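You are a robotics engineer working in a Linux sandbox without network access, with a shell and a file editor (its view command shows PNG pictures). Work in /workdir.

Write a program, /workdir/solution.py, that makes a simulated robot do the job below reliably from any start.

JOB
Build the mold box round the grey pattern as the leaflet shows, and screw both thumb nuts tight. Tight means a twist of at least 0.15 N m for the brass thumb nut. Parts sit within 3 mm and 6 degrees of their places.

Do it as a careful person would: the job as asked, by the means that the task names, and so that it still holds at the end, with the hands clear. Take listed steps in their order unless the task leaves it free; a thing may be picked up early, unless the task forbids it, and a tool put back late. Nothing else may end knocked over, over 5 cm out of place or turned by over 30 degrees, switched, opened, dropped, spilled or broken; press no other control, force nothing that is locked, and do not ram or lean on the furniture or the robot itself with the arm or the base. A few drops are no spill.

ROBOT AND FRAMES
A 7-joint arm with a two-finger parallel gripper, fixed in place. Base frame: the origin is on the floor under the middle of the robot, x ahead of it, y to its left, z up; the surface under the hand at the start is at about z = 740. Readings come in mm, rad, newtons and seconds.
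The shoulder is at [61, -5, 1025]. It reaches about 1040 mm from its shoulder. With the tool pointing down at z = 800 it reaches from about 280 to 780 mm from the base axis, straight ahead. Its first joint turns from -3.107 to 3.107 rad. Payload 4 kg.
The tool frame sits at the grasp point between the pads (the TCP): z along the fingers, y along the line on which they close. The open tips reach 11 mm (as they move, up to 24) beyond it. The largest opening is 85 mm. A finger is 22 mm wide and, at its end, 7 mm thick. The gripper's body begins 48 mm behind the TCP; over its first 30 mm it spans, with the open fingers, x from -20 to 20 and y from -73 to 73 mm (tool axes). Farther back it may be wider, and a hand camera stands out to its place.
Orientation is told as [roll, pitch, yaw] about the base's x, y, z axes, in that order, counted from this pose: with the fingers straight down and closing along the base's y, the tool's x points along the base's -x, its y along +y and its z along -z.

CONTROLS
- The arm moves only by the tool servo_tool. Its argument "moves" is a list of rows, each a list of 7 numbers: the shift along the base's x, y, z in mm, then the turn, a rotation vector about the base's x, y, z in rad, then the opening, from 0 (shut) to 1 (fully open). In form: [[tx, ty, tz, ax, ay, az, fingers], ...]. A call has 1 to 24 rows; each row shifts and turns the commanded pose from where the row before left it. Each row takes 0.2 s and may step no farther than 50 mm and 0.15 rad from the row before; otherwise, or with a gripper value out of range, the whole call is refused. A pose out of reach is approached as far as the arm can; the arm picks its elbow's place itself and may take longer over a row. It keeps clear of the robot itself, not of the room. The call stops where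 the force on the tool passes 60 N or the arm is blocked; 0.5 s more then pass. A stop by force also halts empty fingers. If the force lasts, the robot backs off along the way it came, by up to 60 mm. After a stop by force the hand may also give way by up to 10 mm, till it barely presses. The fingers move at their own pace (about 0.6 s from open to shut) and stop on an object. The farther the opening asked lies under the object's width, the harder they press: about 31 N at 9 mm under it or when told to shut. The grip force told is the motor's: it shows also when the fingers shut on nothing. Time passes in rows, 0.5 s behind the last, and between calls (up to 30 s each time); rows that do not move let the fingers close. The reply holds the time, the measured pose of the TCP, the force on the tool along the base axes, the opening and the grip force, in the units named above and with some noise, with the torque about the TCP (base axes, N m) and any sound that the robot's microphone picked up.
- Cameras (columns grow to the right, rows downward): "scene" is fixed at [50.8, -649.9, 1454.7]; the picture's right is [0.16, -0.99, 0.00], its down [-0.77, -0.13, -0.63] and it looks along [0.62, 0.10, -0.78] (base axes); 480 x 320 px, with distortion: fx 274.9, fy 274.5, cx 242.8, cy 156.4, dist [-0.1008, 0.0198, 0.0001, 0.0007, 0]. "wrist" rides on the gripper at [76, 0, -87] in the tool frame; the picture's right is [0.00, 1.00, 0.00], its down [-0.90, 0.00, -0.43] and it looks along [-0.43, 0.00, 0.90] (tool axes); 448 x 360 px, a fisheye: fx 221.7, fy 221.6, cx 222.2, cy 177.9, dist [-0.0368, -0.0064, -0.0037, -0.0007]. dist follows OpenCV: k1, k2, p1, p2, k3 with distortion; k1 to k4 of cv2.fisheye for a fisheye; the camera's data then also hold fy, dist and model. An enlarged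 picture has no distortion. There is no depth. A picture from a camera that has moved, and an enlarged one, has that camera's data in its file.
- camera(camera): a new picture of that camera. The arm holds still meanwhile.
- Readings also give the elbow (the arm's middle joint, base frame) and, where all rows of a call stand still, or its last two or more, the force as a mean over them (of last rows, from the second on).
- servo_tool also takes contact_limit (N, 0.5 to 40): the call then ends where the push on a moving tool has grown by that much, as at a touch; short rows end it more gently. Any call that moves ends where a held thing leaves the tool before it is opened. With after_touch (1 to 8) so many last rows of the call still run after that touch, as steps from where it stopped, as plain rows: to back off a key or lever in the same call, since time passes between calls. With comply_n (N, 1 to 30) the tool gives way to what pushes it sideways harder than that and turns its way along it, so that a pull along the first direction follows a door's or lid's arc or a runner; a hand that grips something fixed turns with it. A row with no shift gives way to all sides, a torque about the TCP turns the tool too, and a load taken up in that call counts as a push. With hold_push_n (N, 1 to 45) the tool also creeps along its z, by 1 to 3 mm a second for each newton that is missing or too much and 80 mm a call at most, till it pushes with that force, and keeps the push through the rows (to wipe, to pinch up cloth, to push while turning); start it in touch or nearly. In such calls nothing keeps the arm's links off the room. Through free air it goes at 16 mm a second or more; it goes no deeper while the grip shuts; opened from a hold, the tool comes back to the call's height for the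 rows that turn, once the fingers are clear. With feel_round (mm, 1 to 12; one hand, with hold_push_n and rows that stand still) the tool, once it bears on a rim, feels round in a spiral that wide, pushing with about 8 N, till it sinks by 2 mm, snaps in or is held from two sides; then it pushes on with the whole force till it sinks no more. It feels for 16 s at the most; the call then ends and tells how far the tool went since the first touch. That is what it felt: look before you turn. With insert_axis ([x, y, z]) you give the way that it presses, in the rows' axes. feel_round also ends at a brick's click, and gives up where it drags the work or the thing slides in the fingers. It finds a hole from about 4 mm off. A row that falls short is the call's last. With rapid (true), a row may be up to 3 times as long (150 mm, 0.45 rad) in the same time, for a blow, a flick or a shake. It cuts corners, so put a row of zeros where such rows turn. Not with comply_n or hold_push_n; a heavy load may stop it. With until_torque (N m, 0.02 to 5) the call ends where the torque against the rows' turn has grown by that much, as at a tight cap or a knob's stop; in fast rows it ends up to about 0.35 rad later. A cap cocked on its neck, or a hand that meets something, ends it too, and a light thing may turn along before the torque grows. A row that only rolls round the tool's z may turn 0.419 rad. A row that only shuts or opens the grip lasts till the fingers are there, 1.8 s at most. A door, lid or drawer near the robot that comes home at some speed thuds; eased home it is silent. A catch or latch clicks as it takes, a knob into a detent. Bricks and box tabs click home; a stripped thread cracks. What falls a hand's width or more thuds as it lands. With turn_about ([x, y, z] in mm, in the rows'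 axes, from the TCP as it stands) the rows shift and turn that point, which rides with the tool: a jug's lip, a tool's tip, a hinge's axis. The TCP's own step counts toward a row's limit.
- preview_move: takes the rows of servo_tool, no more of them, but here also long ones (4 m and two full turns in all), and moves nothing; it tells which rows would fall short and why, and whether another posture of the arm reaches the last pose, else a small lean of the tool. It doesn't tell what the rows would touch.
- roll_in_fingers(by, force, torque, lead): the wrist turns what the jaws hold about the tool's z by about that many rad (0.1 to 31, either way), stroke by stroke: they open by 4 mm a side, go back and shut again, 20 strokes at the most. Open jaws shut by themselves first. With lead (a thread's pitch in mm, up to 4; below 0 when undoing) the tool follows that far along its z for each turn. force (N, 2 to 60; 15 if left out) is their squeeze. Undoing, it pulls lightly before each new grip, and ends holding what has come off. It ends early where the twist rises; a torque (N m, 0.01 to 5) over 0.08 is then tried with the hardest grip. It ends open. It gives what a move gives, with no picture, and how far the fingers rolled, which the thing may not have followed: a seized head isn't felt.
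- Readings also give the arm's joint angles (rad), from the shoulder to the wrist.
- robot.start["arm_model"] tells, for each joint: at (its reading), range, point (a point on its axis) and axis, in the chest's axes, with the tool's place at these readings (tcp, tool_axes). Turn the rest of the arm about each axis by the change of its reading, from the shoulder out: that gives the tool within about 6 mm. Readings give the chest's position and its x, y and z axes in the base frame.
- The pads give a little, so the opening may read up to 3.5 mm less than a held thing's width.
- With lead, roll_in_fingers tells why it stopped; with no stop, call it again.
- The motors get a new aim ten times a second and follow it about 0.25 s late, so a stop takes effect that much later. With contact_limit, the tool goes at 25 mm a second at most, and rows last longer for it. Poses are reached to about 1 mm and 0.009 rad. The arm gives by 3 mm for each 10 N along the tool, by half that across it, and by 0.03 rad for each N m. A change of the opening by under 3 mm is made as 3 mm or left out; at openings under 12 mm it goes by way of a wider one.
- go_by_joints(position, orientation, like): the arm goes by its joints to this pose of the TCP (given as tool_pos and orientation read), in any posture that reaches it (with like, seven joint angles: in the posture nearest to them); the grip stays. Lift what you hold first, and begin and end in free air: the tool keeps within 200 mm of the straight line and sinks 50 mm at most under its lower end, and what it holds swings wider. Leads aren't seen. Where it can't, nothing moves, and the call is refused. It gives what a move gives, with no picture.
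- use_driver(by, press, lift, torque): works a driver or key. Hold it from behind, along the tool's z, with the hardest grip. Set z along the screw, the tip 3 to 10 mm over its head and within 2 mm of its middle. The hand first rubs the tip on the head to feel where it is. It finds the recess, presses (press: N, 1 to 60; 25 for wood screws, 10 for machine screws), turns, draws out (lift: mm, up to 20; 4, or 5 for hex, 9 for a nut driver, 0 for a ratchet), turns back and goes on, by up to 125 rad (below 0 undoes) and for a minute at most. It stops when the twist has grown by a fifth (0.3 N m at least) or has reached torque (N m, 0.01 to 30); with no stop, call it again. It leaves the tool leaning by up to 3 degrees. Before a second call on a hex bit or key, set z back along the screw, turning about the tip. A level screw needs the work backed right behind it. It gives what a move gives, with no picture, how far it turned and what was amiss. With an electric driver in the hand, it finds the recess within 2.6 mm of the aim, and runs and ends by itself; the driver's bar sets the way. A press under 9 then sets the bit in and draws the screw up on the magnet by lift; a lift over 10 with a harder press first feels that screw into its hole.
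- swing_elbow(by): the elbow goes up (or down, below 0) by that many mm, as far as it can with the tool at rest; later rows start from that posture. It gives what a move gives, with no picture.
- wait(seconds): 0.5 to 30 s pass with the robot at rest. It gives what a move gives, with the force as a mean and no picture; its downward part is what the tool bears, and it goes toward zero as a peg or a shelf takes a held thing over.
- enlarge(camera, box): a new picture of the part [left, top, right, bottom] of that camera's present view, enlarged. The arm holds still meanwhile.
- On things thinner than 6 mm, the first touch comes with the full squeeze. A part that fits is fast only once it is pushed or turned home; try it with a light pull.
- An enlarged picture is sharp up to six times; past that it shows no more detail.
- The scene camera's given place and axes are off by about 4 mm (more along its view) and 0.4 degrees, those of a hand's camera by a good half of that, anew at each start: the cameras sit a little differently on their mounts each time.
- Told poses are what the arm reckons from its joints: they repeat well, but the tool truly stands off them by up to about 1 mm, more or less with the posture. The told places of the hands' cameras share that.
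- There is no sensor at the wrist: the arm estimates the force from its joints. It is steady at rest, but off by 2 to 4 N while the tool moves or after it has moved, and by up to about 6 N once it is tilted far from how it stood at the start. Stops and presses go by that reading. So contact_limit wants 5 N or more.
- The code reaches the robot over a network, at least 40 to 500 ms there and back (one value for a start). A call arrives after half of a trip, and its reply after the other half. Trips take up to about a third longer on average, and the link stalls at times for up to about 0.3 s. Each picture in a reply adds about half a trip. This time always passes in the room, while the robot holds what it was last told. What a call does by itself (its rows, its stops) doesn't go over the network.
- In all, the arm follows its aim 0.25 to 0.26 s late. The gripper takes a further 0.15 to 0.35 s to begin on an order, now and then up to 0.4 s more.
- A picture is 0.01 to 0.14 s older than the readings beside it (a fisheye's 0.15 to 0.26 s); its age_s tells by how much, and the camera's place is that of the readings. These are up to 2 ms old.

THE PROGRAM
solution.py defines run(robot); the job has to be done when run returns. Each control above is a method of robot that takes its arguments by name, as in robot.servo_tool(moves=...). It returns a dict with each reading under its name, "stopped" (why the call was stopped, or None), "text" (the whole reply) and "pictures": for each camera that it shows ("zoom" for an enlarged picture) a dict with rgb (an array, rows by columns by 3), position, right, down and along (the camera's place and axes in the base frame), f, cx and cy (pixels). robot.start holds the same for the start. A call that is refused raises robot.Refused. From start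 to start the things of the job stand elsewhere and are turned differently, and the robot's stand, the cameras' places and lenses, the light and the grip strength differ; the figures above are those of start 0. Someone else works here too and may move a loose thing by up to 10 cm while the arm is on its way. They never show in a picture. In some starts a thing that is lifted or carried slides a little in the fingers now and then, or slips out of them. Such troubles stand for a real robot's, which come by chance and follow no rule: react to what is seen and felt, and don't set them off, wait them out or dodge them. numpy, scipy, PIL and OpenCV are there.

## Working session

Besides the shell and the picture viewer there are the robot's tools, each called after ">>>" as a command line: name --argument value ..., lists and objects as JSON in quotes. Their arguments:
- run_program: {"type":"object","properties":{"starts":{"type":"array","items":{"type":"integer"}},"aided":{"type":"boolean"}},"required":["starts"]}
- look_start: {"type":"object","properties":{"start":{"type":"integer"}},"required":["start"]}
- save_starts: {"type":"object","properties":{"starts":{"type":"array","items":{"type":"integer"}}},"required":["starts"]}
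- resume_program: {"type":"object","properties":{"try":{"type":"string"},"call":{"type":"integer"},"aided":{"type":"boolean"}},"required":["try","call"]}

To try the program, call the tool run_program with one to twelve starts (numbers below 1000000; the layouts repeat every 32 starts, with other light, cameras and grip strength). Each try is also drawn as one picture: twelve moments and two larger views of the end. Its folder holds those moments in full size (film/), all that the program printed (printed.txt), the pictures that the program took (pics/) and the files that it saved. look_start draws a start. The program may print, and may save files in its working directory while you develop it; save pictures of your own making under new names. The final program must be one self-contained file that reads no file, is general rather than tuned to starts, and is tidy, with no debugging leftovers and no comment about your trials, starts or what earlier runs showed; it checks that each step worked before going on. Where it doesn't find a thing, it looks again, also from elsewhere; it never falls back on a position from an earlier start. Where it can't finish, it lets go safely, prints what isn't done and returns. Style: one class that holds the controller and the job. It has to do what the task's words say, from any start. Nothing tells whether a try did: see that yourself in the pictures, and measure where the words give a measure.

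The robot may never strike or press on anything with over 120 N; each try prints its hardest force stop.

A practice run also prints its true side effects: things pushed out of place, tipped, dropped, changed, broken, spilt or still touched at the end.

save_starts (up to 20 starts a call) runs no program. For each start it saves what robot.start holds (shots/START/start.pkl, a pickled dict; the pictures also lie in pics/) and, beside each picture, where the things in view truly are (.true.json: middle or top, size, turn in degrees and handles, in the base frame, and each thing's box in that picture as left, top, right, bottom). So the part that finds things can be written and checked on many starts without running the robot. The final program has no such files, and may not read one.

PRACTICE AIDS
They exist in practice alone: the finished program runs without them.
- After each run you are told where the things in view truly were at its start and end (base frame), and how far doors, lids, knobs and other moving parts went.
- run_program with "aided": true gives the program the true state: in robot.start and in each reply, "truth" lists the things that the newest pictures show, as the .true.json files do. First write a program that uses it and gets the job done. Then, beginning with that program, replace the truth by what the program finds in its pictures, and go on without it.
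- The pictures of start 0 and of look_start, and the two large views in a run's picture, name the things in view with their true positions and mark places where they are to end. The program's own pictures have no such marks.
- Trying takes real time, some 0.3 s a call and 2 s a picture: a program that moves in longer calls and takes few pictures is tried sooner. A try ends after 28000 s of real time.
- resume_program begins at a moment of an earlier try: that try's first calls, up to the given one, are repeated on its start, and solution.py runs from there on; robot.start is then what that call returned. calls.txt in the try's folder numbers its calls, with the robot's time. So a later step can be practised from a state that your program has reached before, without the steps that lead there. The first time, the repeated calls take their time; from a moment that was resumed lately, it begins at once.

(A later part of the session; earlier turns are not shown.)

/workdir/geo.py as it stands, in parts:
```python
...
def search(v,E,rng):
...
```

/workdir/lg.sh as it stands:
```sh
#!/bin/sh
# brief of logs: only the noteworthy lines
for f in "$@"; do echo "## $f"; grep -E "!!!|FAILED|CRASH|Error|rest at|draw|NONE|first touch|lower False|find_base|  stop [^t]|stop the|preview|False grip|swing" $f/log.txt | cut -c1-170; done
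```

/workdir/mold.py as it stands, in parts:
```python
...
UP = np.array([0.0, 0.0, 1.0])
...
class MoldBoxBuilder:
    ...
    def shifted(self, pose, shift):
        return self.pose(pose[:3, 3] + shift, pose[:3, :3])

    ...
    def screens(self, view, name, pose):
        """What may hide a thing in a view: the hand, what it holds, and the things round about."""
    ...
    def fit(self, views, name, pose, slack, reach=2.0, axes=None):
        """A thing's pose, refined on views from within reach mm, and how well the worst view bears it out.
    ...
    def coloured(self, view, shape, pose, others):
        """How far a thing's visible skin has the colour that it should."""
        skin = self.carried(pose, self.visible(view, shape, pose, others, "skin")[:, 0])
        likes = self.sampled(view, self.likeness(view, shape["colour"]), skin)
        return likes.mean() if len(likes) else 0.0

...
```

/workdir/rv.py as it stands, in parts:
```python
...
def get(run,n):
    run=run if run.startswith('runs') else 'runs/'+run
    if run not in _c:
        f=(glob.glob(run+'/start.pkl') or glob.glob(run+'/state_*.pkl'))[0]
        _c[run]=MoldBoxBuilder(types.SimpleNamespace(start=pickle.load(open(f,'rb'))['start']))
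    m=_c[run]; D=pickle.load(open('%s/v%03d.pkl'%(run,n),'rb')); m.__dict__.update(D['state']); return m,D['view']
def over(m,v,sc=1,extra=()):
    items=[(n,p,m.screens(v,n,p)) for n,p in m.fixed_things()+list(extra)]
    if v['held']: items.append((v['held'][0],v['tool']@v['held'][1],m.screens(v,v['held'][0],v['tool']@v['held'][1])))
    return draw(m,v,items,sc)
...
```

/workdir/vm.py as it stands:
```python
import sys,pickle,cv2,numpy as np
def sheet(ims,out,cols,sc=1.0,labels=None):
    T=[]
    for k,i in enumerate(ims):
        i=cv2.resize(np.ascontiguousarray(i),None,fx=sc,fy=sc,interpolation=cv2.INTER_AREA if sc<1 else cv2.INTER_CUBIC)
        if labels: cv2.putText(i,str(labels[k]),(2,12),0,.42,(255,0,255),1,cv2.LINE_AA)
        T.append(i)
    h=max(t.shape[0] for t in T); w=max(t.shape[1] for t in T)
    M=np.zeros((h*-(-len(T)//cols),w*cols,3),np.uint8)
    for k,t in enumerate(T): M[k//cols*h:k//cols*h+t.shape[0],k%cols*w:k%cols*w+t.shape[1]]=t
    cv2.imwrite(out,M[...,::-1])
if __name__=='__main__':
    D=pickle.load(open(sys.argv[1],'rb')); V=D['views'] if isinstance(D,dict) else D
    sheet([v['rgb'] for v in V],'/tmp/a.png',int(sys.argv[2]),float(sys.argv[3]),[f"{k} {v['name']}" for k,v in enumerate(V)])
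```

>>> run_program --starts '[3,6,11,14,15,38,46,47]' --aided true

```text
start 3: the program ran to its end; ended at 1251 s after 454 calls; force stops 0; side effects: none; picture: runs/018_start3/film.png
truly, at the start (base frame, mm): grooved mold base middle [20.0, -638.0, 789.0], turned -180.0 degrees; grey hexagon pattern middle [-79.0, -420.0, 748.0], turned -38.0 degrees; blue mold wall middle [210.0, -638.0, 771.0], turned -180.0 degrees; orange mold wall middle [-135.0, -663.0, 771.0], turned -90.0 degrees; blue mold wall middle [210.0, -703.0, 771.0], turned -180.0 degrees; orange mold wall middle [-197.0, -663.0, 771.0], turned -90.0 degrees; black clamp bar middle [61.0, -796.0, 754.0], turned -175.0 degrees; white pouring cone middle [-16.0, -529.0, 767.0], turned 50.0 degrees; brass thumb nut middle [265.0, -552.0, 756.0], turned 74.0 degrees; brass thumb nut middle [177.0, -504.0, 756.0], turned 6.0 degrees; brown project board middle [20.0, -668.0, 750.0], turned -180.0 degrees
truly, at the end (base frame, mm): grooved mold base middle [20.0, -638.0, 789.0], turned -180.0 degrees; grey hexagon pattern middle [20.0, -639.0, 769.0], turned 0.0 degrees; blue mold wall middle [20.0, -601.0, 783.0], turned 0.0 degrees; orange mold wall middle [-21.0, -639.0, 783.0], turned -90.0 degrees; blue mold wall middle [20.0, -677.0, 783.0], turned 0.0 degrees; orange mold wall middle [61.0, -639.0, 783.0], turned -90.0 degrees; black clamp bar middle [21.0, -638.0, 810.0], turned 0.0 degrees; white pouring cone middle [20.0, -638.0, 821.0], turned 49.0 degrees; brass thumb nut middle [-52.0, -638.0, 822.0], turned 45.0 degrees; brass thumb nut middle [92.0, -638.0, 822.0], turned -9.0 degrees; brown project board middle [20.0, -668.0, 750.0], turned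 -180.0 degrees; leaflet middle [-3.0, -944.0, 873.0], turned -179.0 degrees
truly, parts that move: brown kit box inner wall turns from 90 (shut) to 0 (open) degrees: -0 at the start, -0 to -0 on the way, -0 at the end; brown kit box left front ear turns from 90 (shut) to 0 (open) degrees: -0 at the start, -0 to -0 on the way, -0 at the end; brown kit box wall top turns from 90 (shut) to 0 (open) degrees: -0 at the start, -0 to -0 on the way, -0 at the end
While trying to put in orange wall 1: the orange wall slipped out of the fingers.
While trying to put in orange wall 1: the orange wall slipped out of the fingers.
While trying to put in orange wall 2: the orange wall slipped out of the fingers.
The mold box is built and both nuts are tight.

start 6: the program ran to its end; ended at 1273 s after 554 calls; force stops 0; side effects: none; picture: runs/018_start6/film.png
truly, at the start (base frame, mm): grooved mold base middle [70.0, -638.0, 789.0], turned -180.0 degrees; grey hexagon pattern middle [144.0, -426.0, 748.0], turned -45.0 degrees; blue mold wall middle [260.0, -638.0, 771.0], turned -180.0 degrees; orange mold wall middle [-85.0, -663.0, 771.0], turned -90.0 degrees; blue mold wall middle [260.0, -703.0, 771.0], turned -180.0 degrees; orange mold wall middle [-147.0, -663.0, 771.0], turned -90.0 degrees; black clamp bar middle [25.0, -791.0, 754.0], turned 1.0 degrees; white pouring cone middle [-53.0, -461.0, 758.0], turned 61.0 degrees; brass thumb nut middle [322.0, -571.0, 756.0], turned 90.0 degrees; brass thumb nut middle [-108.0, -544.0, 756.0], turned -167.0 degrees
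truly, at the end (base frame, mm): grooved mold base middle [70.0, -638.0, 789.0], turned 180.0 degrees; grey hexagon pattern middle [70.0, -638.0, 769.0], turned 0.0 degrees; blue mold wall middle [70.0, -600.0, 783.0], turned 180.0 degrees; orange mold wall middle [30.0, -639.0, 783.0], turned -90.0 degrees; blue mold wall middle [70.0, -676.0, 783.0], turned 0.0 degrees; orange mold wall middle [111.0, -639.0, 783.0], turned -90.0 degrees; black clamp bar middle [70.0, -639.0, 810.0], turned 180.0 degrees; white pouring cone middle [71.0, -638.0, 821.0], turned 61.0 degrees; brass thumb nut middle [-2.0, -638.0, 822.0], turned 58.0 degrees; brass thumb nut middle [142.0, -638.0, 822.0], turned 43.0 degrees; brown project board middle [70.0, -668.0, 750.0], turned -180.0 degrees; leaflet middle [70.0, -940.0, 873.0], turned -180.0 degrees
truly, parts that move: brown kit box inner wall turns from 90 (shut) to 0 (open) degrees: -0 at the start, -0 to -0 on the way, -0 at the end
While trying to put in blue wall 1: the blue wall slipped out of the fingers.
While trying to put in blue wall 1: the blue wall does not go in.
While trying to put in nut 2: the nut slipped out of the fingers.
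The mold box is built and both nuts are tight.

start 11: the program ran to its end; ended at 1425 s after 527 calls; force stops 0; side effects: none; picture: runs/018_start11/film.png
truly, at the start (base frame, mm): grooved mold base middle [465.0, -508.0, 789.0], turned -135.0 degrees; grey hexagon pattern middle [319.0, -465.0, 757.0], turned -111.0 degrees; blue mold wall middle [600.0, -373.0, 771.0], turned -135.0 degrees; orange mold wall middle [373.0, -635.0, 771.0], turned -45.0 degrees; blue mold wall middle [646.0, -419.0, 771.0], turned -135.0 degrees; orange mold wall middle [330.0, -679.0, 771.0], turned -45.0 degrees; black clamp bar middle [550.0, -593.0, 754.0], turned -135.0 degrees; white pouring cone middle [217.0, -640.0, 767.0], turned 13.0 degrees; brass thumb nut middle [487.0, -210.0, 747.0], turned -146.0 degrees; brass thumb nut middle [254.0, -518.0, 751.0], turned 158.0 degrees
truly, at the end (base frame, mm): grooved mold base middle [466.0, -507.0, 789.0], turned -135.0 degrees; grey hexagon pattern middle [466.0, -508.0, 769.0], turned -135.0 degrees; blue mold wall middle [492.0, -535.0, 783.0], turned 45.0 degrees; orange mold wall middle [436.0, -536.0, 783.0], turned -45.0 degrees; blue mold wall middle [439.0, -481.0, 783.0], turned 45.0 degrees; orange mold wall middle [494.0, -478.0, 783.0], turned -45.0 degrees; black clamp bar middle [466.0, -508.0, 810.0], turned -135.0 degrees; white pouring cone middle [466.0, -507.0, 821.0], turned 27.0 degrees; brass thumb nut middle [516.0, -457.0, 822.0], turned 165.0 degrees; brass thumb nut middle [415.0, -558.0, 822.0], turned 121.0 degrees; brown project board middle [486.0, -529.0, 750.0], turned -135.0 degrees; leaflet middle [697.0, -715.0, 873.0], turned -136.0 degrees
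truly, parts that move: brown kit box inner wall turns from 90 (shut) to 0 (open) degrees: -0 at the start, -0 to -0 on the way, -0 at the end; brown kit box left front ear turns from 90 (shut) to 0 (open) degrees: -0 at the start, -0 to -0 on the way, -0 at the end
While trying to put in bar 1: the fingers did not close on the bar.
While trying to put in bar 1: the bar slipped out of the fingers.
While trying to put in nut 1: the nut is no longer where it was.
While trying to put in nut 1: the nut slipped out of the fingers.
The mold box is built and both nuts are tight.

start 14: the program ran to its end; ended at 1059 s after 409 calls; force stops 0; side effects: none; picture: runs/018_start14/film.png
truly, at the start (base frame, mm): grooved mold base middle [501.0, -472.0, 789.0], turned -135.0 degrees; grey hexagon pattern middle [283.0, -386.0, 748.0], turned -19.0 degrees; blue mold wall middle [635.0, -338.0, 771.0], turned -135.0 degrees; orange mold wall middle [409.0, -600.0, 771.0], turned -45.0 degrees; blue mold wall middle [681.0, -384.0, 771.0], turned -135.0 degrees; orange mold wall middle [365.0, -643.0, 771.0], turned -45.0 degrees; black clamp bar middle [491.0, -670.0, 754.0], turned -149.0 degrees; white pouring cone middle [240.0, -447.0, 758.0], turned 48.0 degrees; brass thumb nut middle [582.0, -267.0, 756.0], turned -98.0 degrees; brass thumb nut middle [514.0, -319.0, 756.0], turned -117.0 degrees; brown project board middle [522.0, -494.0, 750.0], turned -135.0 degrees
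truly, at the end (base frame, mm): grooved mold base middle [501.0, -472.0, 789.0], turned -135.0 degrees; grey hexagon pattern middle [501.0, -473.0, 769.0], turned 45.0 degrees; blue mold wall middle [528.0, -499.0, 783.0], turned 45.0 degrees; orange mold wall middle [472.0, -502.0, 783.0], turned -45.0 degrees; blue mold wall middle [474.0, -445.0, 783.0], turned 45.0 degrees; orange mold wall middle [530.0, -443.0, 783.0], turned -45.0 degrees; black clamp bar middle [501.0, -473.0, 810.0], turned -135.0 degrees; white pouring cone middle [501.0, -473.0, 821.0], turned 79.0 degrees; brass thumb nut middle [552.0, -421.0, 822.0], turned -111.0 degrees; brass thumb nut middle [450.0, -523.0, 822.0], turned -145.0 degrees; brown project board middle [522.0, -494.0, 750.0], turned -135.0 degrees; leaflet middle [726.0, -685.0, 873.0], turned -137.0 degrees
truly, parts that move: brown kit box inner wall turns from 90 (shut) to 0 (open) degrees: -0 at the start, -0 to -0 on the way, -0 at the end
The mold box is built and both nuts are tight.

start 15: the program ran to its end; ended at 1105 s after 383 calls; force stops 0; side effects: none; picture: runs/018_start15/film.png
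truly, at the start (base frame, mm): grooved mold base middle [468.0, -408.0, 789.0], turned -136.0 degrees; grey hexagon pattern middle [503.0, -196.0, 757.0], turned -121.0 degrees; blue mold wall middle [606.0, -277.0, 771.0], turned -136.0 degrees; orange mold wall middle [373.0, -532.0, 771.0], turned -46.0 degrees; blue mold wall middle [651.0, -324.0, 771.0], turned -136.0 degrees; orange mold wall middle [328.0, -575.0, 771.0], turned -46.0 degrees; black clamp bar middle [450.0, -613.0, 754.0], turned 48.0 degrees; white pouring cone middle [220.0, -534.0, 767.0], turned -136.0 degrees; brass thumb nut middle [291.0, -303.0, 747.0], turned -48.0 degrees; brass thumb nut middle [576.0, -254.0, 756.0], turned 110.0 degrees; brown project board middle [489.0, -429.0, 750.0], turned -136.0 degrees
truly, at the end (base frame, mm): grooved mold base middle [466.0, -407.0, 789.0], turned -136.0 degrees; grey hexagon pattern middle [467.0, -407.0, 769.0], turned -136.0 degrees; blue mold wall middle [440.0, -380.0, 783.0], turned -136.0 degrees; orange mold wall middle [437.0, -436.0, 783.0], turned -46.0 degrees; blue mold wall middle [493.0, -434.0, 783.0], turned -136.0 degrees; orange mold wall middle [496.0, -379.0, 783.0], turned -46.0 degrees; black clamp bar middle [466.0, -408.0, 810.0], turned -136.0 degrees; white pouring cone middle [466.0, -407.0, 821.0], turned -107.0 degrees; brass thumb nut middle [518.0, -357.0, 822.0], turned -62.0 degrees; brass thumb nut middle [415.0, -457.0, 822.0], turned 101.0 degrees; brown project board middle [489.0, -429.0, 750.0], turned -136.0 degrees; leaflet middle [746.0, -585.0, 873.0], turned -134.0 degrees
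truly, parts that move: brown kit box inner wall turns from 90 (shut) to 0 (open) degrees: -0 at the start, -0 to -0 on the way, -0 at the end
The mold box is built and both nuts are tight.

start 38: the program ran to its end; ended at 1179 s after 397 calls; force stops 0; side effects: none; picture: runs/018_start38/film.png
truly, at the start (base frame, mm): grooved mold base middle [70.0, -638.0, 789.0], turned -180.0 degrees; grey hexagon pattern middle [144.0, -426.0, 748.0], turned -45.0 degrees; blue mold wall middle [260.0, -638.0, 771.0], turned -180.0 degrees; orange mold wall middle [-85.0, -663.0, 771.0], turned -90.0 degrees; blue mold wall middle [260.0, -703.0, 771.0], turned -180.0 degrees; orange mold wall middle [-147.0, -663.0, 771.0], turned -90.0 degrees; black clamp bar middle [25.0, -791.0, 754.0], turned 1.0 degrees; white pouring cone middle [-53.0, -461.0, 758.0], turned 61.0 degrees; brass thumb nut middle [322.0, -571.0, 756.0], turned 90.0 degrees; brass thumb nut middle [-108.0, -544.0, 756.0], turned -167.0 degrees
truly, at the end (base frame, mm): grooved mold base middle [70.0, -638.0, 789.0], turned 180.0 degrees; grey hexagon pattern middle [71.0, -638.0, 769.0], turned 0.0 degrees; blue mold wall middle [71.0, -600.0, 783.0], turned 180.0 degrees; orange mold wall middle [111.0, -638.0, 783.0], turned -90.0 degrees; blue mold wall middle [70.0, -676.0, 783.0], turned 180.0 degrees; orange mold wall middle [30.0, -638.0, 783.0], turned -90.0 degrees; black clamp bar middle [70.0, -638.0, 810.0], turned 180.0 degrees; white pouring cone middle [70.0, -638.0, 821.0], turned 61.0 degrees; brass thumb nut middle [142.0, -638.0, 822.0], turned 60.0 degrees; brass thumb nut middle [-2.0, -638.0, 822.0], turned 120.0 degrees; brown project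 board middle [70.0, -668.0, 750.0], turned -180.0 degrees; leaflet middle [70.0, -940.0, 873.0], turned -180.0 degrees
truly, parts that move: brown kit box inner wall turns from 90 (shut) to 0 (open) degrees: -0 at the start, -0 to -0 on the way, -0 at the end
The mold box is built and both nuts are tight.

start 46: the program ran to its end; ended at 1219 s after 411 calls; force stops 0; side effects: none; picture: runs/018_start46/film.png
truly, at the start (base frame, mm): grooved mold base middle [501.0, -472.0, 789.0], turned -135.0 degrees; grey hexagon pattern middle [283.0, -386.0, 748.0], turned -19.0 degrees; blue mold wall middle [635.0, -338.0, 771.0], turned -135.0 degrees; orange mold wall middle [409.0, -600.0, 771.0], turned -45.0 degrees; blue mold wall middle [681.0, -384.0, 771.0], turned -135.0 degrees; orange mold wall middle [365.0, -643.0, 771.0], turned -45.0 degrees; black clamp bar middle [491.0, -670.0, 754.0], turned -149.0 degrees; white pouring cone middle [240.0, -447.0, 758.0], turned 48.0 degrees; brass thumb nut middle [582.0, -267.0, 756.0], turned -98.0 degrees; brass thumb nut middle [514.0, -319.0, 756.0], turned -117.0 degrees; brown project board middle [522.0, -494.0, 750.0], turned -135.0 degrees
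truly, at the end (base frame, mm): grooved mold base middle [501.0, -473.0, 789.0], turned -135.0 degrees; grey hexagon pattern middle [501.0, -473.0, 769.0], turned 45.0 degrees; blue mold wall middle [528.0, -500.0, 783.0], turned 45.0 degrees; orange mold wall middle [472.0, -501.0, 783.0], turned -45.0 degrees; blue mold wall middle [474.0, -446.0, 783.0], turned 45.0 degrees; orange mold wall middle [530.0, -444.0, 783.0], turned -45.0 degrees; black clamp bar middle [501.0, -473.0, 810.0], turned -135.0 degrees; white pouring cone middle [500.0, -473.0, 821.0], turned 49.0 degrees; brass thumb nut middle [552.0, -422.0, 822.0], turned -116.0 degrees; brass thumb nut middle [450.0, -524.0, 822.0], turned -150.0 degrees; brown project board middle [522.0, -494.0, 750.0], turned -135.0 degrees; leaflet middle [726.0, -685.0, 873.0], turned -137.0 degrees
truly, parts that move: brown kit box inner wall turns from 90 (shut) to 0 (open) degrees: -0 at the start, -0 to -0 on the way, -0 at the end
The mold box is built and both nuts are tight.

start 47: the program ran to its end; ended at 1080 s after 397 calls; force stops 0; side effects: none; picture: runs/018_start47/film.png
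truly, at the start (base frame, mm): grooved mold base middle [468.0, -408.0, 789.0], turned -136.0 degrees; grey hexagon pattern middle [503.0, -196.0, 757.0], turned -121.0 degrees; blue mold wall middle [606.0, -277.0, 771.0], turned -136.0 degrees; orange mold wall middle [373.0, -532.0, 771.0], turned -46.0 degrees; blue mold wall middle [651.0, -324.0, 771.0], turned -136.0 degrees; orange mold wall middle [328.0, -575.0, 771.0], turned -46.0 degrees; black clamp bar middle [450.0, -613.0, 754.0], turned 48.0 degrees; white pouring cone middle [220.0, -534.0, 767.0], turned -136.0 degrees; brass thumb nut middle [291.0, -303.0, 747.0], turned -48.0 degrees; brass thumb nut middle [576.0, -254.0, 756.0], turned 110.0 degrees; brown project board middle [489.0, -429.0, 750.0], turned -136.0 degrees
truly, at the end (base frame, mm): grooved mold base middle [468.0, -408.0, 789.0], turned -137.0 degrees; grey hexagon pattern middle [469.0, -408.0, 769.0], turned -136.0 degrees; blue mold wall middle [443.0, -380.0, 783.0], turned -137.0 degrees; orange mold wall middle [439.0, -436.0, 783.0], turned -47.0 degrees; blue mold wall middle [495.0, -436.0, 783.0], turned -137.0 degrees; orange mold wall middle [499.0, -380.0, 783.0], turned -47.0 degrees; black clamp bar middle [469.0, -408.0, 810.0], turned -137.0 degrees; white pouring cone middle [469.0, -408.0, 821.0], turned -157.0 degrees; brass thumb nut middle [416.0, -458.0, 822.0], turned -62.0 degrees; brass thumb nut middle [521.0, -359.0, 822.0], turned 92.0 degrees; brown project board middle [489.0, -429.0, 750.0], turned -137.0 degrees; leaflet middle [746.0, -585.0, 873.0], turned -134.0 degrees
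truly, parts that move: brown kit box inner wall turns from 90 (shut) to 0 (open) degrees: -0 at the start, -0 to -0 on the way, -0 at the end
While trying to put in cone 1: the cone is no longer where it was.
The mold box is built and both nuts are tight.
```

```bash
cd /workdir; rm -rf parts_v3; cp -r parts parts_v3
sed -i 's/grep -E "!!!|/grep -E "stroke|!!!|/' lg.sh; ./lg.sh runs/018* | grep -v -E "find_base|The mold box|draw" | cut -c1-150
```

```text
## runs/018_start11
 209  443 plan 3.93 [ 548.  -589.5  777.1] t172.3 y-135.1 roll 1.66 str -9 24 37 False grip [-0.   0.  23.6] t172.3 y-180.0 0.2s
 214  456 !!! While trying to put in bar 1: the fingers did not close on the bar.
 220  467 plan 4.07 [ 554.5 -595.8  777. ] t170.5 y-136.0 roll 1.65 str -9 24 37 False grip [-0.  -0.  23.6] t170.5 y-179.9 0.0s
 227  482 rest at [ 397.3 -438.   753.8] t0.0 y44.1 0.9s
 228  482   stop in row 11: the held thing left the tool; the command [482.8, -524.2, 954.1] [3.4, -1.9, 0.0]
 228  487 !!! While trying to put in bar 1: the bar slipped out of the fingers.
 236  498 examine FAILED bar 76 [ 485. -527.  785.] 0.18 4s
 242  516 plan 3.67 [ 538.2 -582.4  776.2] t174.6 y-136.5 roll 1.64 str -8 24 37 False grip [ 0.   0.  22.6] t174.6 y-180.0 0.0s
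 248  531 rest at [ 380.3 -444.2  753.8] t0.0 y43.5 0.9s
 294  630 !!! While trying to put in nut 1: the nut is no longer where it was.
 298  636 examine FAILED nut 95 [ 487. -209.  747.] 0.00 0s
 312  660   stop in row 4: the held thing left the tool; the commande [452.1, -152.3, 877.5] [5.0, 1.6, -1.0]
 312  662 !!! While trying to put in nut 1: the nut slipped out of the fingers.
 316  667 examine FAILED nut 100 [ 452. -153.  760.] 0.00 0s
 324  678 plan 7.64 [ 441.1 -185.   765.2] t135.0 y21.5 roll 3.69 str -140 28 41 False grip [ 5.2 -0.  20.8] t45.0 y-39.2 0.6s
 331  693 plan 4.43 [ 468.4 -183.3  769.7] t135.0 y23.4 roll 3.71 str -110 28 41 False grip [-1.8 -0.  24.3] t135.0 y-140.8 0.3s
 332  693 rest at [ 451.1 -189.6  753.8] t90.0 y111.5 1.4s
 343  720 plan 4.44 [ 472.2 -188.4  769.7] t135.0 y22.0 roll 3.70 str -102 28 41 False grip [-1.8  0.  24.3] t135.0 y-140.8 0.3s
 350  735 rest at [ 454.8 -195.   746.8] t0.0 y172.0 1.1s
 396  824 examine FAILED nut 122 [ 626. -341.  764.] 0.35 2s
 404  840 examine FAILED nut 126 [ 618. -445.  763.] 0.23 2s
 410  853 examine FAILED nut 129 [ 570. -402.  765.] 0.32 2s
 461  942   <roll_in_fingers> ['fingers rolled: 16.93', 'strokes: 6'] [516.8, -456.5, 846.8]
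 462 1008   <roll_in_fingers> ['fingers rolled: 15.708', 'strokes: 6'] [516.7, -456.7, 845.3]
 463 1080   <roll_in_fingers> ['fingers rolled: 5.166', 'strokes: 4', 'stopped: the twist at the wrist rose to the torque asked for'] [515.8, -457.3, 
 464 1120   <roll_in_fingers> ['fingers rolled: 0.035', 'strokes: 2', 'stopped: the twist at the wrist rose to the torque asked for'] [515.8, -457.4, 
 482 1158   <roll_in_fingers> ['fingers rolled: 16.93', 'strokes: 6'] [414.7, -557.8, 847.3]
 483 1223   <roll_in_fingers> ['fingers rolled: 15.708', 'strokes: 6'] [414.8, -558.3, 844.5]
 484 1296   <roll_in_fingers> ['fingers rolled: 5.288', 'strokes: 4', 'stopped: the twist at the wrist rose to the torque asked for'] [414.6, -558.4, 
 485 1336   <roll_in_fingers> ['fingers rolled: 0.035', 'strokes: 2', 'stopped: the twist at the wrist rose to the torque asked for'] [414.9, -558.1, 
## runs/018_start14
 209  363 plan NONE [ 491.5 -669.5  754. ] t0.0 y30.6
 209  363 stroke 4.379056045213011 [ 480.6 -657.3  754. ] t0.0 y53.3 [-20.37  34.42   0.  ] [ 553.2 -658.5  777.5] t160.7 y-59.8 (0, False)
 218  384 plan 4.07 [ 487.6 -633.4  777.4] t172.6 y-135.7 roll 1.75 str -9 24 37 False grip [18.  0. 24.] t172.6 y-179.9 0.0s
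 224  394 rest at [ 315.5 -668.   754.5] t0.0 y134.4 1.0s
 343  580   <roll_in_fingers> ['fingers rolled: 16.755', 'strokes: 6'] [552.1, -421.4, 847.0]
 344  644   <roll_in_fingers> ['fingers rolled: 15.882', 'strokes: 6'] [551.9, -421.3, 845.2]
 345  716   <roll_in_fingers> ['fingers rolled: 4.712', 'strokes: 4', 'stopped: the twist at the wrist rose to the torque asked for'] [551.8, -421.8, 
 346  755   <roll_in_fingers> ['fingers rolled: 0.035', 'strokes: 2', 'stopped: the twist at the wrist rose to the torque asked for'] [551.8, -421.8, 
 364  786   <roll_in_fingers> ['fingers rolled: 16.93', 'strokes: 6'] [450.0, -522.9, 846.7]
 365  850   <roll_in_fingers> ['fingers rolled: 15.708', 'strokes: 6'] [450.4, -523.2, 844.5]
 366  923   <roll_in_fingers> ['fingers rolled: 4.712', 'strokes: 4', 'stopped: the twist at the wrist rose to the torque asked for'] [450.4, -523.0, 
 367  961   <roll_in_fingers> ['fingers rolled: 2.496', 'strokes: 5', 'stopped: the twist at the wrist rose to the torque asked for'] [450.3, -523.5, 
## runs/018_start15
 296  572   <servo_tool> ['the tool went since the first touch: [-2.7, 1.9, -2.2]', 'stopped in row 2: it sank and bears again, or is held from two si
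 321  622   <roll_in_fingers> ['fingers rolled: 17.104', 'strokes: 6'] [518.4, -355.4, 845.0]
 322  687   <roll_in_fingers> ['fingers rolled: 15.708', 'strokes: 6'] [518.1, -355.7, 841.3]
 324  761   <roll_in_fingers> ['fingers rolled: 5.166', 'strokes: 4', 'stopped: the twist at the wrist rose to the torque asked for'] [518.0, -355.5, 
 325  800   <roll_in_fingers> ['fingers rolled: 0.035', 'strokes: 2', 'stopped: the twist at the wrist rose to the torque asked for'] [518.1, -355.1, 
 339  832   <roll_in_fingers> ['fingers rolled: 17.279', 'strokes: 6'] [415.1, -456.4, 844.8]
 340  898   <roll_in_fingers> ['fingers rolled: 15.708', 'strokes: 6'] [415.6, -457.3, 840.9]
 342  971   <roll_in_fingers> ['fingers rolled: 4.712', 'strokes: 4', 'stopped: the twist at the wrist rose to the torque asked for'] [415.4, -457.1, 
 343 1010   <roll_in_fingers> ['fingers rolled: 2.094', 'strokes: 4', 'stopped: the twist at the wrist rose to the torque asked for'] [415.1, -456.3, 
## runs/018_start3
 153  330   stop in row 4: the held thing left the tool; the commande [-195.0, -663.6, 900.4] [-1.9, 0.9, 1.0]
 153  332 !!! While trying to put in orange wall 1: the orange wall slipped out of the fingers.
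 167  359   stop in row 4: the held thing left the tool; the commande [-177.7, -662.5, 900.9] [0.3, 1.7, 0.1]
 167  360 !!! While trying to put in orange wall 1: the orange wall slipped out of the fingers.
 216  456   stop in row 1: the held thing left the tool; the commande [-133.2, -664.3, 837.1] [1.2, -0.3, 1.5]
 216  457 !!! While trying to put in orange wall 2: the orange wall slipped out of the fingers.
 262  545 plan NONE [  61.8 -796.2  754.4] t0.0 y4.4
 262  545 stroke 3.9038405821866653 [  58.7 -756.4  754.4] t0.0 y4.4 [-3.07 39.88  0.  ] [  64.  -819.   776.3] t161.4 y-85.4 (45, False)
 271  567 plan 3.65 [  58.3 -753.6  776.8] t174.6 y-175.5 roll 1.65 str -8 24 37 False grip [ 0.  -0.  22.6] t174.6 y-180.0 0.0s
 277  578 rest at [ 118.4 -536.1  754.4] t0.0 y-18.0 1.5s
 393  787   <roll_in_fingers> ['fingers rolled: 16.755', 'strokes: 6'] [92.7, -637.8, 845.3]
 394  851   <roll_in_fingers> ['fingers rolled: 12.741', 'strokes: 5'] [92.8, -638.5, 843.5]
 395  911   <roll_in_fingers> ['fingers rolled: 8.308', 'strokes: 5', 'stopped: the twist at the wrist rose to the torque asked for'] [93.0, -637.9, 8
 397  964   <roll_in_fingers> ['fingers rolled: 0.017', 'strokes: 2', 'stopped: the twist at the wrist rose to the torque asked for'] [92.9, -638.0, 8
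 409  992   <roll_in_fingers> ['fingers rolled: 16.93', 'strokes: 6'] [-51.5, -638.3, 845.4]
 410 1057   <roll_in_fingers> ['fingers rolled: 15.708', 'strokes: 6'] [-51.3, -638.8, 841.3]
 412 1130   <roll_in_fingers> ['fingers rolled: 4.712', 'strokes: 4', 'stopped: the twist at the wrist rose to the torque asked for'] [-51.7, -638.2, 
 414 1171   <roll_in_fingers> ['fingers rolled: 0.035', 'strokes: 2', 'stopped: the twist at the wrist rose to the torque asked for'] [-51.8, -638.6, 
## runs/018_start38
 204  431 plan NONE [  25.5 -791.   754.1] t0.0 y1.0
 204  431 stroke 3.819587899150819 [  24.7 -751.   754.1] t0.0 y1.0 [-0.72 39.99  0.  ] [  26.3 -814.2  775.9] t162.4 y-88.8 (45, False)
 213  454 plan 3.65 [  24.4 -750.4  776.6] t174.8 y1.3 roll 4.78 str -9 24 37 False grip [-0.  -0.  22.6] t174.8 y0.0 0.0s
 219  468 rest at [  44.3 -532.4  754.1] t0.0 y1.3 1.3s
 341  710   <roll_in_fingers> ['fingers rolled: 16.93', 'strokes: 6'] [142.6, -638.1, 847.3]
 342  775   <roll_in_fingers> ['fingers rolled: 12.566', 'strokes: 5'] [142.6, -637.8, 845.6]
 343  835   <roll_in_fingers> ['fingers rolled: 7.871', 'strokes: 5', 'stopped: the twist at the wrist rose to the torque asked for'] [142.6, -638.2, 
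 344  886   <roll_in_fingers> ['fingers rolled: 0.035', 'strokes: 2', 'stopped: the twist at the wrist rose to the torque asked for'] [143.0, -637.9, 
 356  917   <roll_in_fingers> ['fingers rolled: 17.104', 'strokes: 6'] [-1.6, -637.8, 845.4]
 357  982   <roll_in_fingers> ['fingers rolled: 15.533', 'strokes: 6'] [-1.4, -637.8, 843.0]
 358 1054   <roll_in_fingers> ['fingers rolled: 5.341', 'strokes: 4', 'stopped: the twist at the wrist rose to the torque asked for'] [-1.4, -637.7, 8
 359 1094   <roll_in_fingers> ['fingers rolled: 0.017', 'strokes: 2', 'stopped: the twist at the wrist rose to the torque asked for'] [-1.4, -637.7, 8
## runs/018_start46
 207  454 plan NONE [ 491.3 -669.7  753.9] t0.0 y30.5
 207  454 stroke 4.383497591787368 [ 480.4 -657.5  753.9] t0.0 y53.2 [-20.3   34.46   0.  ] [ 553.  -658.8  777.4] t160.7 y-59.9 (0, False)
 216  478 plan 4.09 [ 487.6 -633.5  777.3] t172.6 y-134.8 roll 1.77 str -8 24 37 False grip [18.  0. 24.] t172.6 y-179.9 0.0s
 223  496 rest at [ 336.2 -668.3  753.9] t0.0 y135.3 0.9s
 345  734   <roll_in_fingers> ['fingers rolled: 16.93', 'strokes: 6'] [551.9, -421.5, 845.1]
 346  798   <roll_in_fingers> ['fingers rolled: 15.708', 'strokes: 6'] [551.6, -421.0, 841.3]
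 348  872   <roll_in_fingers> ['fingers rolled: 5.166', 'strokes: 4', 'stopped: the twist at the wrist rose to the torque asked for'] [552.1, -420.9, 
 350  913   <roll_in_fingers> ['fingers rolled: 0.035', 'strokes: 2', 'stopped: the twist at the wrist rose to the torque asked for'] [551.6, -421.2, 
 368  952   <roll_in_fingers> ['fingers rolled: 16.93', 'strokes: 6'] [449.9, -523.6, 845.8]
 369 1018   <roll_in_fingers> ['fingers rolled: 15.708', 'strokes: 6'] [449.8, -523.3, 842.7]
 370 1091   <roll_in_fingers> ['fingers rolled: 4.712', 'strokes: 4', 'stopped: the twist at the wrist rose to the torque asked for'] [450.0, -523.1, 
 371 1130   <roll_in_fingers> ['fingers rolled: 0.017', 'strokes: 2', 'stopped: the twist at the wrist rose to the torque asked for'] [450.1, -522.4, 
## runs/018_start47
 321  524   <roll_in_fingers> ['fingers rolled: 17.104', 'strokes: 6'] [520.6, -357.9, 846.9]
 322  588   <roll_in_fingers> ['fingers rolled: 15.708', 'strokes: 6'] [520.9, -357.9, 845.5]
 323  660   <roll_in_fingers> ['fingers rolled: 5.166', 'strokes: 5', 'stopped: the twist at the wrist rose to the torque asked for'] [520.4, -357.9, 
 324  708   <roll_in_fingers> ['fingers rolled: 0.017', 'strokes: 2', 'stopped: the twist at the wrist rose to the torque asked for'] [520.5, -357.6, 
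 338  736   <roll_in_fingers> ['fingers rolled: 17.279', 'strokes: 6'] [416.6, -456.9, 846.4]
 339  800   <roll_in_fingers> ['fingers rolled: 15.533', 'strokes: 6'] [416.7, -457.6, 844.4]
 340  872   <roll_in_fingers> ['fingers rolled: 6.65', 'strokes: 7'] [415.5, -457.7, 844.4]
 341  935   <roll_in_fingers> ['fingers rolled: 0.035', 'strokes: 2', 'stopped: the twist at the wrist rose to the torque asked for'] [415.1, -457.4, 
 342  946   <roll_in_fingers> ['fingers rolled: 4.485', 'strokes: 7', 'stopped: the twist at the wrist rose to the torque asked for'] [416.2, -458.2, 
 354 1017 !!! While trying to put in cone 1: the cone is no longer where it was.
 358 1021 examine FAILED cone 111 [ 221. -534.  766.] 0.03 0s
## runs/018_start6
 138  237 rest at [  67.7 -541.7  770.6] t0.0 y-0.2 0.9s
 139  237   stop in row 9: the held thing left the tool; the commande [68.6, -540.6, 835.3] [1.7, -1.4, -1.6]
 139  241 !!! While trying to put in blue wall 1: the blue wall slipped out of the fingers.
 158  282 rest at [  70.5 -480.   761.6] t0.0 y-179.8 1.1s
 164  296 !!! While trying to put in blue wall 1: the blue wall does not go in.
 291  502 plan NONE [  24.6 -790.8  753.8] t0.0 y1.1
 291  502 stroke 3.8407564610829885 [  23.9 -750.8  753.8] t0.0 y1.1 [-0.75 39.99  0.  ] [  25.5 -814.   775.6] t162.4 y-88.7 (45, False)
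 300  522 plan 3.60 [  23.5 -747.7  775.3] t175.4 y-179.2 roll 1.63 str -9 24 31 False grip [ 0.   0.  21.6] t175.4 y-180.0 0.0s
 306  533 rest at [-196.8 -669.8  753.8] t0.0 y90.8 1.8s
 394  677   stop in row 7: the held thing left the tool; the commande [-56.7, -562.5, 880.6] [-1.0, -3.7, -1.5]
 394  678 !!! While trying to put in nut 2: the nut slipped out of the fingers.
 398  683 examine FAILED nut 121 [ -57. -562.  769.] 0.33 1s
 407  692 plan 7.64 [-118.6 -561.6  774.2] t135.0 y-115.0 roll 2.94 str -361 28 41 False grip [-5.2 -0.  20.8] t45.0 y-159.2 0.5s
 413  702 plan 6.07 [-121.2 -572.7  779.6] t178.1 y-25.0 roll 4.58 str -121 28 41 False grip [-2.5  0.  16.8] t90.0 y90.0 0.3s
 415  702 plan 4.62 [-160.2 -556.9  777.3] t144.0 y-158.7 roll 2.50 str -8 28 41 False grip [-6.  -0.  22.3] t126.0 y155.5 0.3s
 416  702 rest at [-143.2 -551.2  762.8] t90.0 y110.0 1.7s
 428  728 plan 5.37 [-161.5 -550.   780.6] t142.0 y-150.1 roll 2.64 str -40 28 41 False grip [-2.  0. 24.] t126.0 y-135.5 0.3s
 435  738 rest at [-145.5 -547.   756.7] t0.0 y3.6 0.9s
 490  818   <roll_in_fingers> ['fingers rolled: 17.104', 'strokes: 6'] [-2.5, -637.0, 847.1]
 491  883   <roll_in_fingers> ['fingers rolled: 15.533', 'strokes: 6'] [-2.4, -637.3, 845.7]
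 492  955   <roll_in_fingers> ['fingers rolled: 5.166', 'strokes: 4', 'stopped: the twist at the wrist rose to the torque asked for'] [-2.0, -636.9, 8
 493  994   <roll_in_fingers> ['fingers rolled: 0.035', 'strokes: 2', 'stopped: the twist at the wrist rose to the torque asked for'] [-2.2, -637.0, 8
 511 1026   <roll_in_fingers> ['fingers rolled: 16.93', 'strokes: 6'] [141.2, -638.2, 847.2]
 512 1091   <roll_in_fingers> ['fingers rolled: 15.708', 'strokes: 6'] [141.7, -637.1, 845.0]
 513 1162   <roll_in_fingers> ['fingers rolled: 5.166', 'strokes: 4', 'stopped: the twist at the wrist rose to the torque asked for'] [142.4, -637.3, 
 514 1201   <roll_in_fingers> ['fingers rolled: 0.035', 'strokes: 2', 'stopped: the twist at the wrist rose to the torque asked for'] [142.5, -637.4, 
```

```bash
cd /workdir; sed -i 's/grep -E "stroke|/grep -E " stroke |/' lg.sh; awk '$1>=205 && $1<=228' runs/018_start11/log.txt | cut -c1-170; grep -E "^ *(21[1-5]|22[3-6])\b" runs/018_start11/calls.txt | cut -c1-260; awk '$1>=100 && $1<=200' runs/018_start6/log.txt | cut -c1-170
```

```text
 205  434 examine orange wall [64, 66] onbase [41.1  0.1 17.8] t0.4 y89.8 0.78 ERR [ 0.14  0.57 -0.46] y-0.2 tilt 0 1s
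 205  434 === build bar 01:43:12
 209  443 examine bar [67, 68] [ 550.  -591.9  753.8] t0.0 y44.9 0.80 ERR [-0.01  1.08 -0.23] y-0.1 tilt 0 2s
 209  443 plan 3.93 [ 548.  -589.5  777.1] t172.3 y-135.1 roll 1.66 str -9 24 37 False grip [-0.   0.  23.6] t172.3 y-180.0 0.2s
 214  456 !!! While trying to put in bar 1: the fingers did not close on the bar.
 214  456 recover
 216  460 === build bar 01:43:32
 220  467 examine bar [70, 71] [ 557.  -598.8  753.8] t0.0 y44.1 0.73 ERR [-0.05  0.19 -0.23] y0.1 tilt 0 2s
 220  467 plan 4.07 [ 554.5 -595.8  777. ] t170.5 y-136.0 roll 1.65 str -9 24 37 False grip [-0.  -0.  23.6] t170.5 y-179.9 0.0s
 227  482 picked w 24.3 [-0.3 -0.  23.7] t170.5 y-179.8
 227  482 plan 0.11 [ 397.3 -438.   774.4] t180.0 y-135.9 roll 1.68 str -179 24 37 True grip [ 0.   0.  20.6] t180.0 y-180.0 0.1s
 227  482 rest at [ 397.3 -438.   753.8] t0.0 y44.1 0.9s
 228  482   stop in row 11: the held thing left the tool; the command [482.8, -524.2, 954.1] [3.4, -1.9, 0.0]
 228  487 !!! While trying to put in bar 1: the bar slipped out of the fingers.
 228  487 recover
211 449.7 s enlarge
212 451.1 s servo_tool
213 454.4 s servo_tool
214 456.4 s servo_tool
215 458.5 s servo_tool
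223 474.9 s enlarge
224 476.4 s servo_tool
225 479.5 s servo_tool
226 481.2 s servo_tool
 101  179 picked w 4.7 [ 0.5  0.  28.2] t179.6 y180.0
 104  184 grip 34 [ 0.5  -0.03 28.15] ax [7. 1.] 0.74 ERR [-0.58  0.22  0.15] y0.1 tilt 0
 105  184 base 35 [  69.5  -637.49] -179.93 0.86 ERR [-0.5  -0.51  0.23] y0.1 tilt 0
 108  192 grip 36 [ 3.28 -0.41 23.53] ax [-60.  13.] 0.74 ERR [ 2.49 -1.26 -4.08] y0.3 tilt 0
 109  192 base 37 [  69.58 -637.44] -179.93 0.79 ERR [-0.42 -0.56  0.23] y0.1 tilt 0
 117  202 align 4 [-0.35 -0.05 -0.65] 5.6 mrad roll 4.67 str -56
 118  202   stop touch [68.3, -675.6, 814.3] [0.3, 1.0, -1.2]
 118  204 lower True blue wall [ 0.55 -0.05  7.85]
 120  206 === build blue wall 01:40:04
 123  209 base 39 [  69.51 -637.36] -179.96 0.66 ERR [-0.79  0.15  0.23] y0.0 tilt 0
 125  212 examine blue wall [38, 40] onbase [ 1.9 38.2 20. ] t2.1 y-0.0 0.76 ERR [-0.38  0.29 -0.25] y0.0 tilt 2 1s
 125  212 plan 0.11 [  68.6 -675.7  813. ] t177.9 y-180.0 roll 1.54 str -52 5 18 True grip [-0.  -0.  28.3] t180.0 y0.0 0.0s
 131  222 picked w 4.7 [-0.2  0.  27. ] t179.8 y0.0
 135  231 grip 42 [-0.63 -0.07 26.93] ax [-3. -0.] 0.80 ERR [-0.56 -0.32 -0.17] y-0.1 tilt 0
 136  231 base 43 [  69.72 -637.64] -179.94 0.87 ERR [-0.28 -0.36  0.23] y0.1 tilt 0
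 138  234   stop touch [68.4, -601.6, 853.8] [-0.3, -2.1, -0.1]
 138  237 plan 0.07 [  67.7 -541.7  798.9] t180.0 y-0.2 roll 4.69 str -187 5 18 True grip [ 0.   0.  28.3] t180.0 y0.0 0.0s
 138  237 rest at [  67.7 -541.7  770.6] t0.0 y-0.2 0.9s
 139  237   stop in row 9: the held thing left the tool; the commande [68.6, -540.6, 835.3] [1.7, -1.4, -1.6]
 139  241 !!! While trying to put in blue wall 1: the blue wall slipped out of the fingers.
 139  241 recover
 141  244 === build blue wall 01:40:39
 145  253 examine blue wall [44, 45] [  67.8 -537.6  770.6] t0.0 y-0.2 0.79 ERR [-0.19  0.42 -0.38] y-0.2 tilt 0 8s
 145  253 plan 0.09 [  67.8 -537.6  798.9] t180.0 y179.8 roll 1.55 str -191 5 18 True grip [ 0.   0.  28.3] t180.0 y-180.0 0.0s
 151  267 picked w 4.7 [-0.1  0.  27.9] t179.8 y-180.0
 155  276 grip 47 [-0.28 -0.07 32.81] ax [ 2. -1.] 0.74 ERR [-0.31 -0.7  -0.08] y0.3 tilt 0
 156  276 base 48 [  69.97 -637.54] -179.93 0.87 ERR [-0.03 -0.46  0.24] y0.1 tilt 0
 158  279   stop touch [70.7, -599.9, 860.0] [-0.2, -0.5, -0.9]
 158  282 plan 0.07 [  70.5 -480.   789.9] t180.0 y0.2 roll 4.69 str -249 5 18 True grip [ 0.   0.  28.3] t180.0 y-180.0 0.0s
 158  282 rest at [  70.5 -480.   761.6] t0.0 y-179.8 1.1s
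 160  287 grip 49 [-0.31 -0.01 37.68] ax [ 1. -2.] 0.85 ERR [-0.71 -0.83  0.08] y0.1 tilt 1
 162  290   stop touch [71.2, -479.2, 800.0] [1.1, -0.6, -1.1]
 164  296 !!! While trying to put in blue wall 1: the blue wall does not go in.
 164  296 recover
 166  299 === build pattern 01:41:39
 169  301 base 51 [  69.57 -637.61] -179.91 0.79 ERR [-0.53 -0.25  0.23] y0.1 tilt 0
 171  305 examine pattern [50, 52] onbase [-0.   0.3  4.7] t0.6 y-0.3 0.77 ERR [-0.63  0.19  0.45] y-0.3 tilt 0 1s
 171  305 === build blue wall 01:41:44
 174  307 base 54 [  69.65 -637.6 ] -179.95 0.78 ERR [-0.36  0.4   0.23] y0.1 tilt 0
 176  309 examine blue wall [53, 55] onbase [ -0.4 -38.4  17.9] t0.1 y0.0 0.79 ERR [-0.95  0.76 -0.38] y0.1 tilt 0 1s
 176  309 === build blue wall 01:41:49
 180  318 examine blue wall [56, 57] [  71.  -478.   761.6] t0.0 y-179.9 0.84 ERR [-1.01  1.03 -0.38] y0.1 tilt 0 6s
 180  318 plan 0.09 [  71.  -478.   789.9] t180.0 y-179.9 roll 1.55 str -251 5 18 True grip [ 0.   0.  28.3] t180.0 y0.0 0.0s
 186  331 picked w 4.7 [ 0.4  0.  28.2] t179.9 y0.0
 190  340 grip 59 [ 0.37 -0.03 33.21] ax [ 1. -0.] 0.77 ERR [-0.96  0.07 -1.09] y-0.0 tilt 0
 191  340 base 60 [  69.53 -637.59] -179.95 0.86 ERR [-0.47 -0.41  0.23] y0.0 tilt 0
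 194  347 grip 61 [ 0.38 -0.09 33.21] ax [-1.  0.] 0.77 ERR [-0.26 -0.39 -0.89] y-0.1 tilt 0
 195  347 base 62 [  69.43 -637.65] -179.94 0.80 ERR [-0.57 -0.35  0.23] y0.1 tilt 0
```

```bash
cd /workdir; cat > tt.py <<'E'
from rv import *
ims=[]
for n in (34,36):
    m,v=get('018_start6',n); name,grip=m.held
    for drop in (0,2.5,5):
        P,q=m.fit([v],name,v['tool']@m.shifted(grip,UP*drop),[0.4, 0.3, 1.0 if drop else 0.15, 0.005, 0.005, 0.005],1.5,v['tool'][:3,:3])
        print(n,drop,(np.linalg.inv(v['tool'])@P)[:3,3],q,m.coloured(v,m.shapes[name],P,m.screens(v,name,P)))
    ims+=[v['rgb'],over(m,v)]
sheet(ims,'/tmp/a.png',4,1)
E
python tt.py
```

```text
34 0 [ 0.5  -0.03 28.15] 0.6986949978045666 0.6241250419813591
34 2.5 [ 0.38 -0.03 28.66] 0.6854444672042296 0.6306087065318503
34 5 [ 0.66 -0.05 32.53] 0.5357123956964861 0.6411952431585034
36 0 [ 0.51 -0.14 28.13] 0.5476592235796596 0.6330057503907726
36 2.5 [ 0.36 -0.13 28.77] 0.5178938169018733 0.6406154361676233
36 5 [ 0.55 -0.19 32.58] 0.3563494517091541 0.6397643295472043
```

View /tmp/a.png

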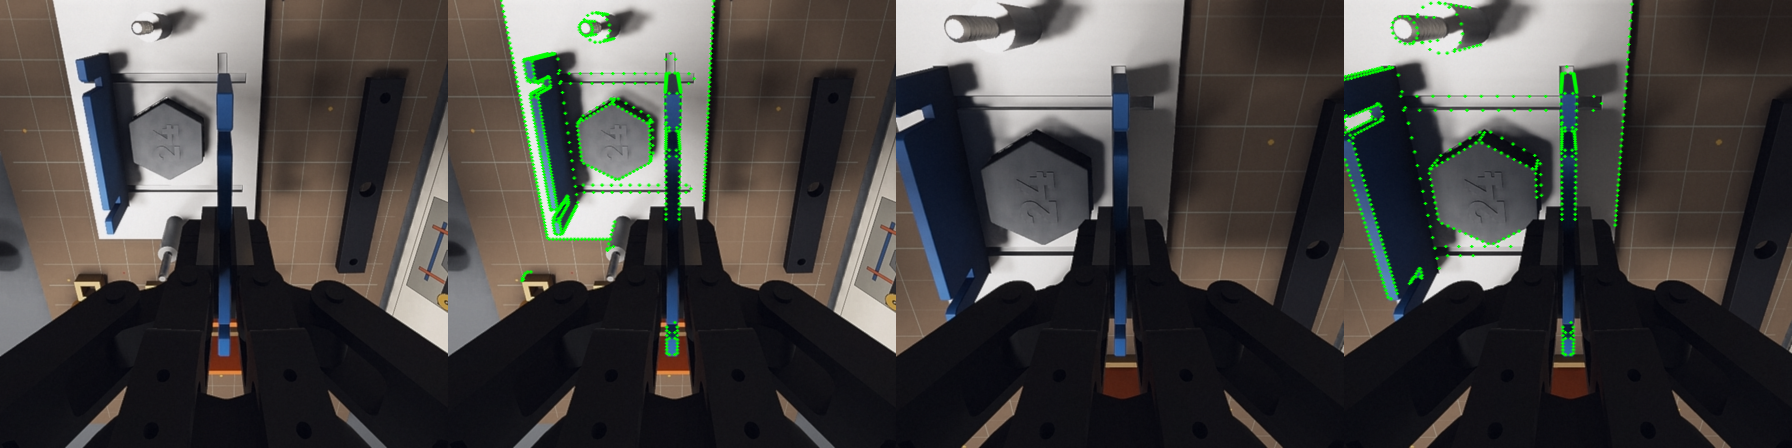

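```bash
cd /workdir; python - <<'E'
import glob,re
for f in sorted(glob.glob('runs/01[3478]*/log.txt')):
    L=open(f).read().split('\n'); n=sum('picked' in l for l in L)
    for i,l in enumerate(L):
        if 'slipped out' in l:
            name=re.search('the ([a-z ]+) slipped',l)[1]
            st=[k for k in L[max(0,i-2):i] if 'left the tool' in k]; pk=[k for k in L[:i] if 'picked' in k][-1]; pl=[k for k in L[:i] if ' examine '+name+' [' in k][-1]
            ex=([k for k in L[i:] if ' examine '+name+' [' in k]+[''])[0]
            g=lambda s:(re.search(r'\] ((onbase )?\[[^\]]*\] t\S+)',s) or [0,'?'])[1]
            print(f[5:-8],name,'dt',int(l.split()[1])-int(pk.split()[1]),'from',g(pl),'at',re.search(r'\[[^\]]*\]',st[0])[0] if st else '','->',g(ex))
E
```

```text
013_start4 pattern dt 3 from [ 276.8 -512.9  757.6] t0.5 at [252.7, -529.2, 893.7] -> [ 278.8 -511.7  757.3] t1.2
014_start4 nut dt 2 from [  88.6 -431.2  747.3] t0.0 at [87.3, -430.3, 779.4] -> [  86.7 -430.1  747.3] t0.0
017_start11 nut dt 1 from [ 514.  -378.1  755.7] t0.0 at [514.0, -378.4, 788.2] -> [ 514.2 -378.1  755.7] t0.0
017_start3 pattern dt 2 from [ -78.6 -420.2  748.2] t1.5 at [-79.5, -418.9, 779.6] -> [ -41.4 -422.8  748.3] t0.0
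017_start5 pattern dt 4 from [ 170.1 -471.4  748.4] t0.0 at [282.2, -490.1, 895.4] -> [ 236.5 -482.7  757.4] t0.0
017_start5 cone dt 4 from [ 281.8 -358.5  757.4] t0.0 at [361.8, -463.6, 900.5] -> [ 340.9 -308.6  753.9] t65.2
017_start7 orange wall dt 3 from [ 302.4 -635.   770.5] t0.0 at [307.5, -627.2, 900.0] -> [ 299.5 -637.2  771.3] t11.7
018_start11 bar dt 5 from [ 557.  -598.8  753.8] t0.0 at [482.8, -524.2, 954.1] -> [ 539.6 -584.1  753.8] t0.0
018_start11 nut dt 4 from [ 452.  -153.4  746.8] t0.0 at [452.1, -152.3, 877.5] -> [ 430.9 -189.   746.8] t180.0
018_start3 orange wall dt 4 from [-196.4 -663.8  771.2] t0.0 at [-195.0, -663.6, 900.4] -> [-192.2 -665.6  775.2] t12.4
018_start3 orange wall dt 2 from [-192.2 -665.6  775.2] t12.4 at [-177.7, -662.5, 900.9] -> [-196.6 -667.7  775.3] t4.0
018_start3 orange wall dt 3 from [-134.4 -663.6  771.8] t0.1 at [-133.2, -664.3, 837.1] -> [-134.2 -664.2  771.2] t0.0
018_start6 blue wall dt 19 from onbase [ 1.9 38.2 20. ] t2.1 at [68.6, -540.6, 835.3] -> [  67.8 -537.6  770.6] t0.0
018_start6 nut dt 3 from [-108.4 -543.4  755.8] t0.0 at [-56.7, -562.5, 880.6] -> [-123.3 -571.6  755.8] t180.0
```

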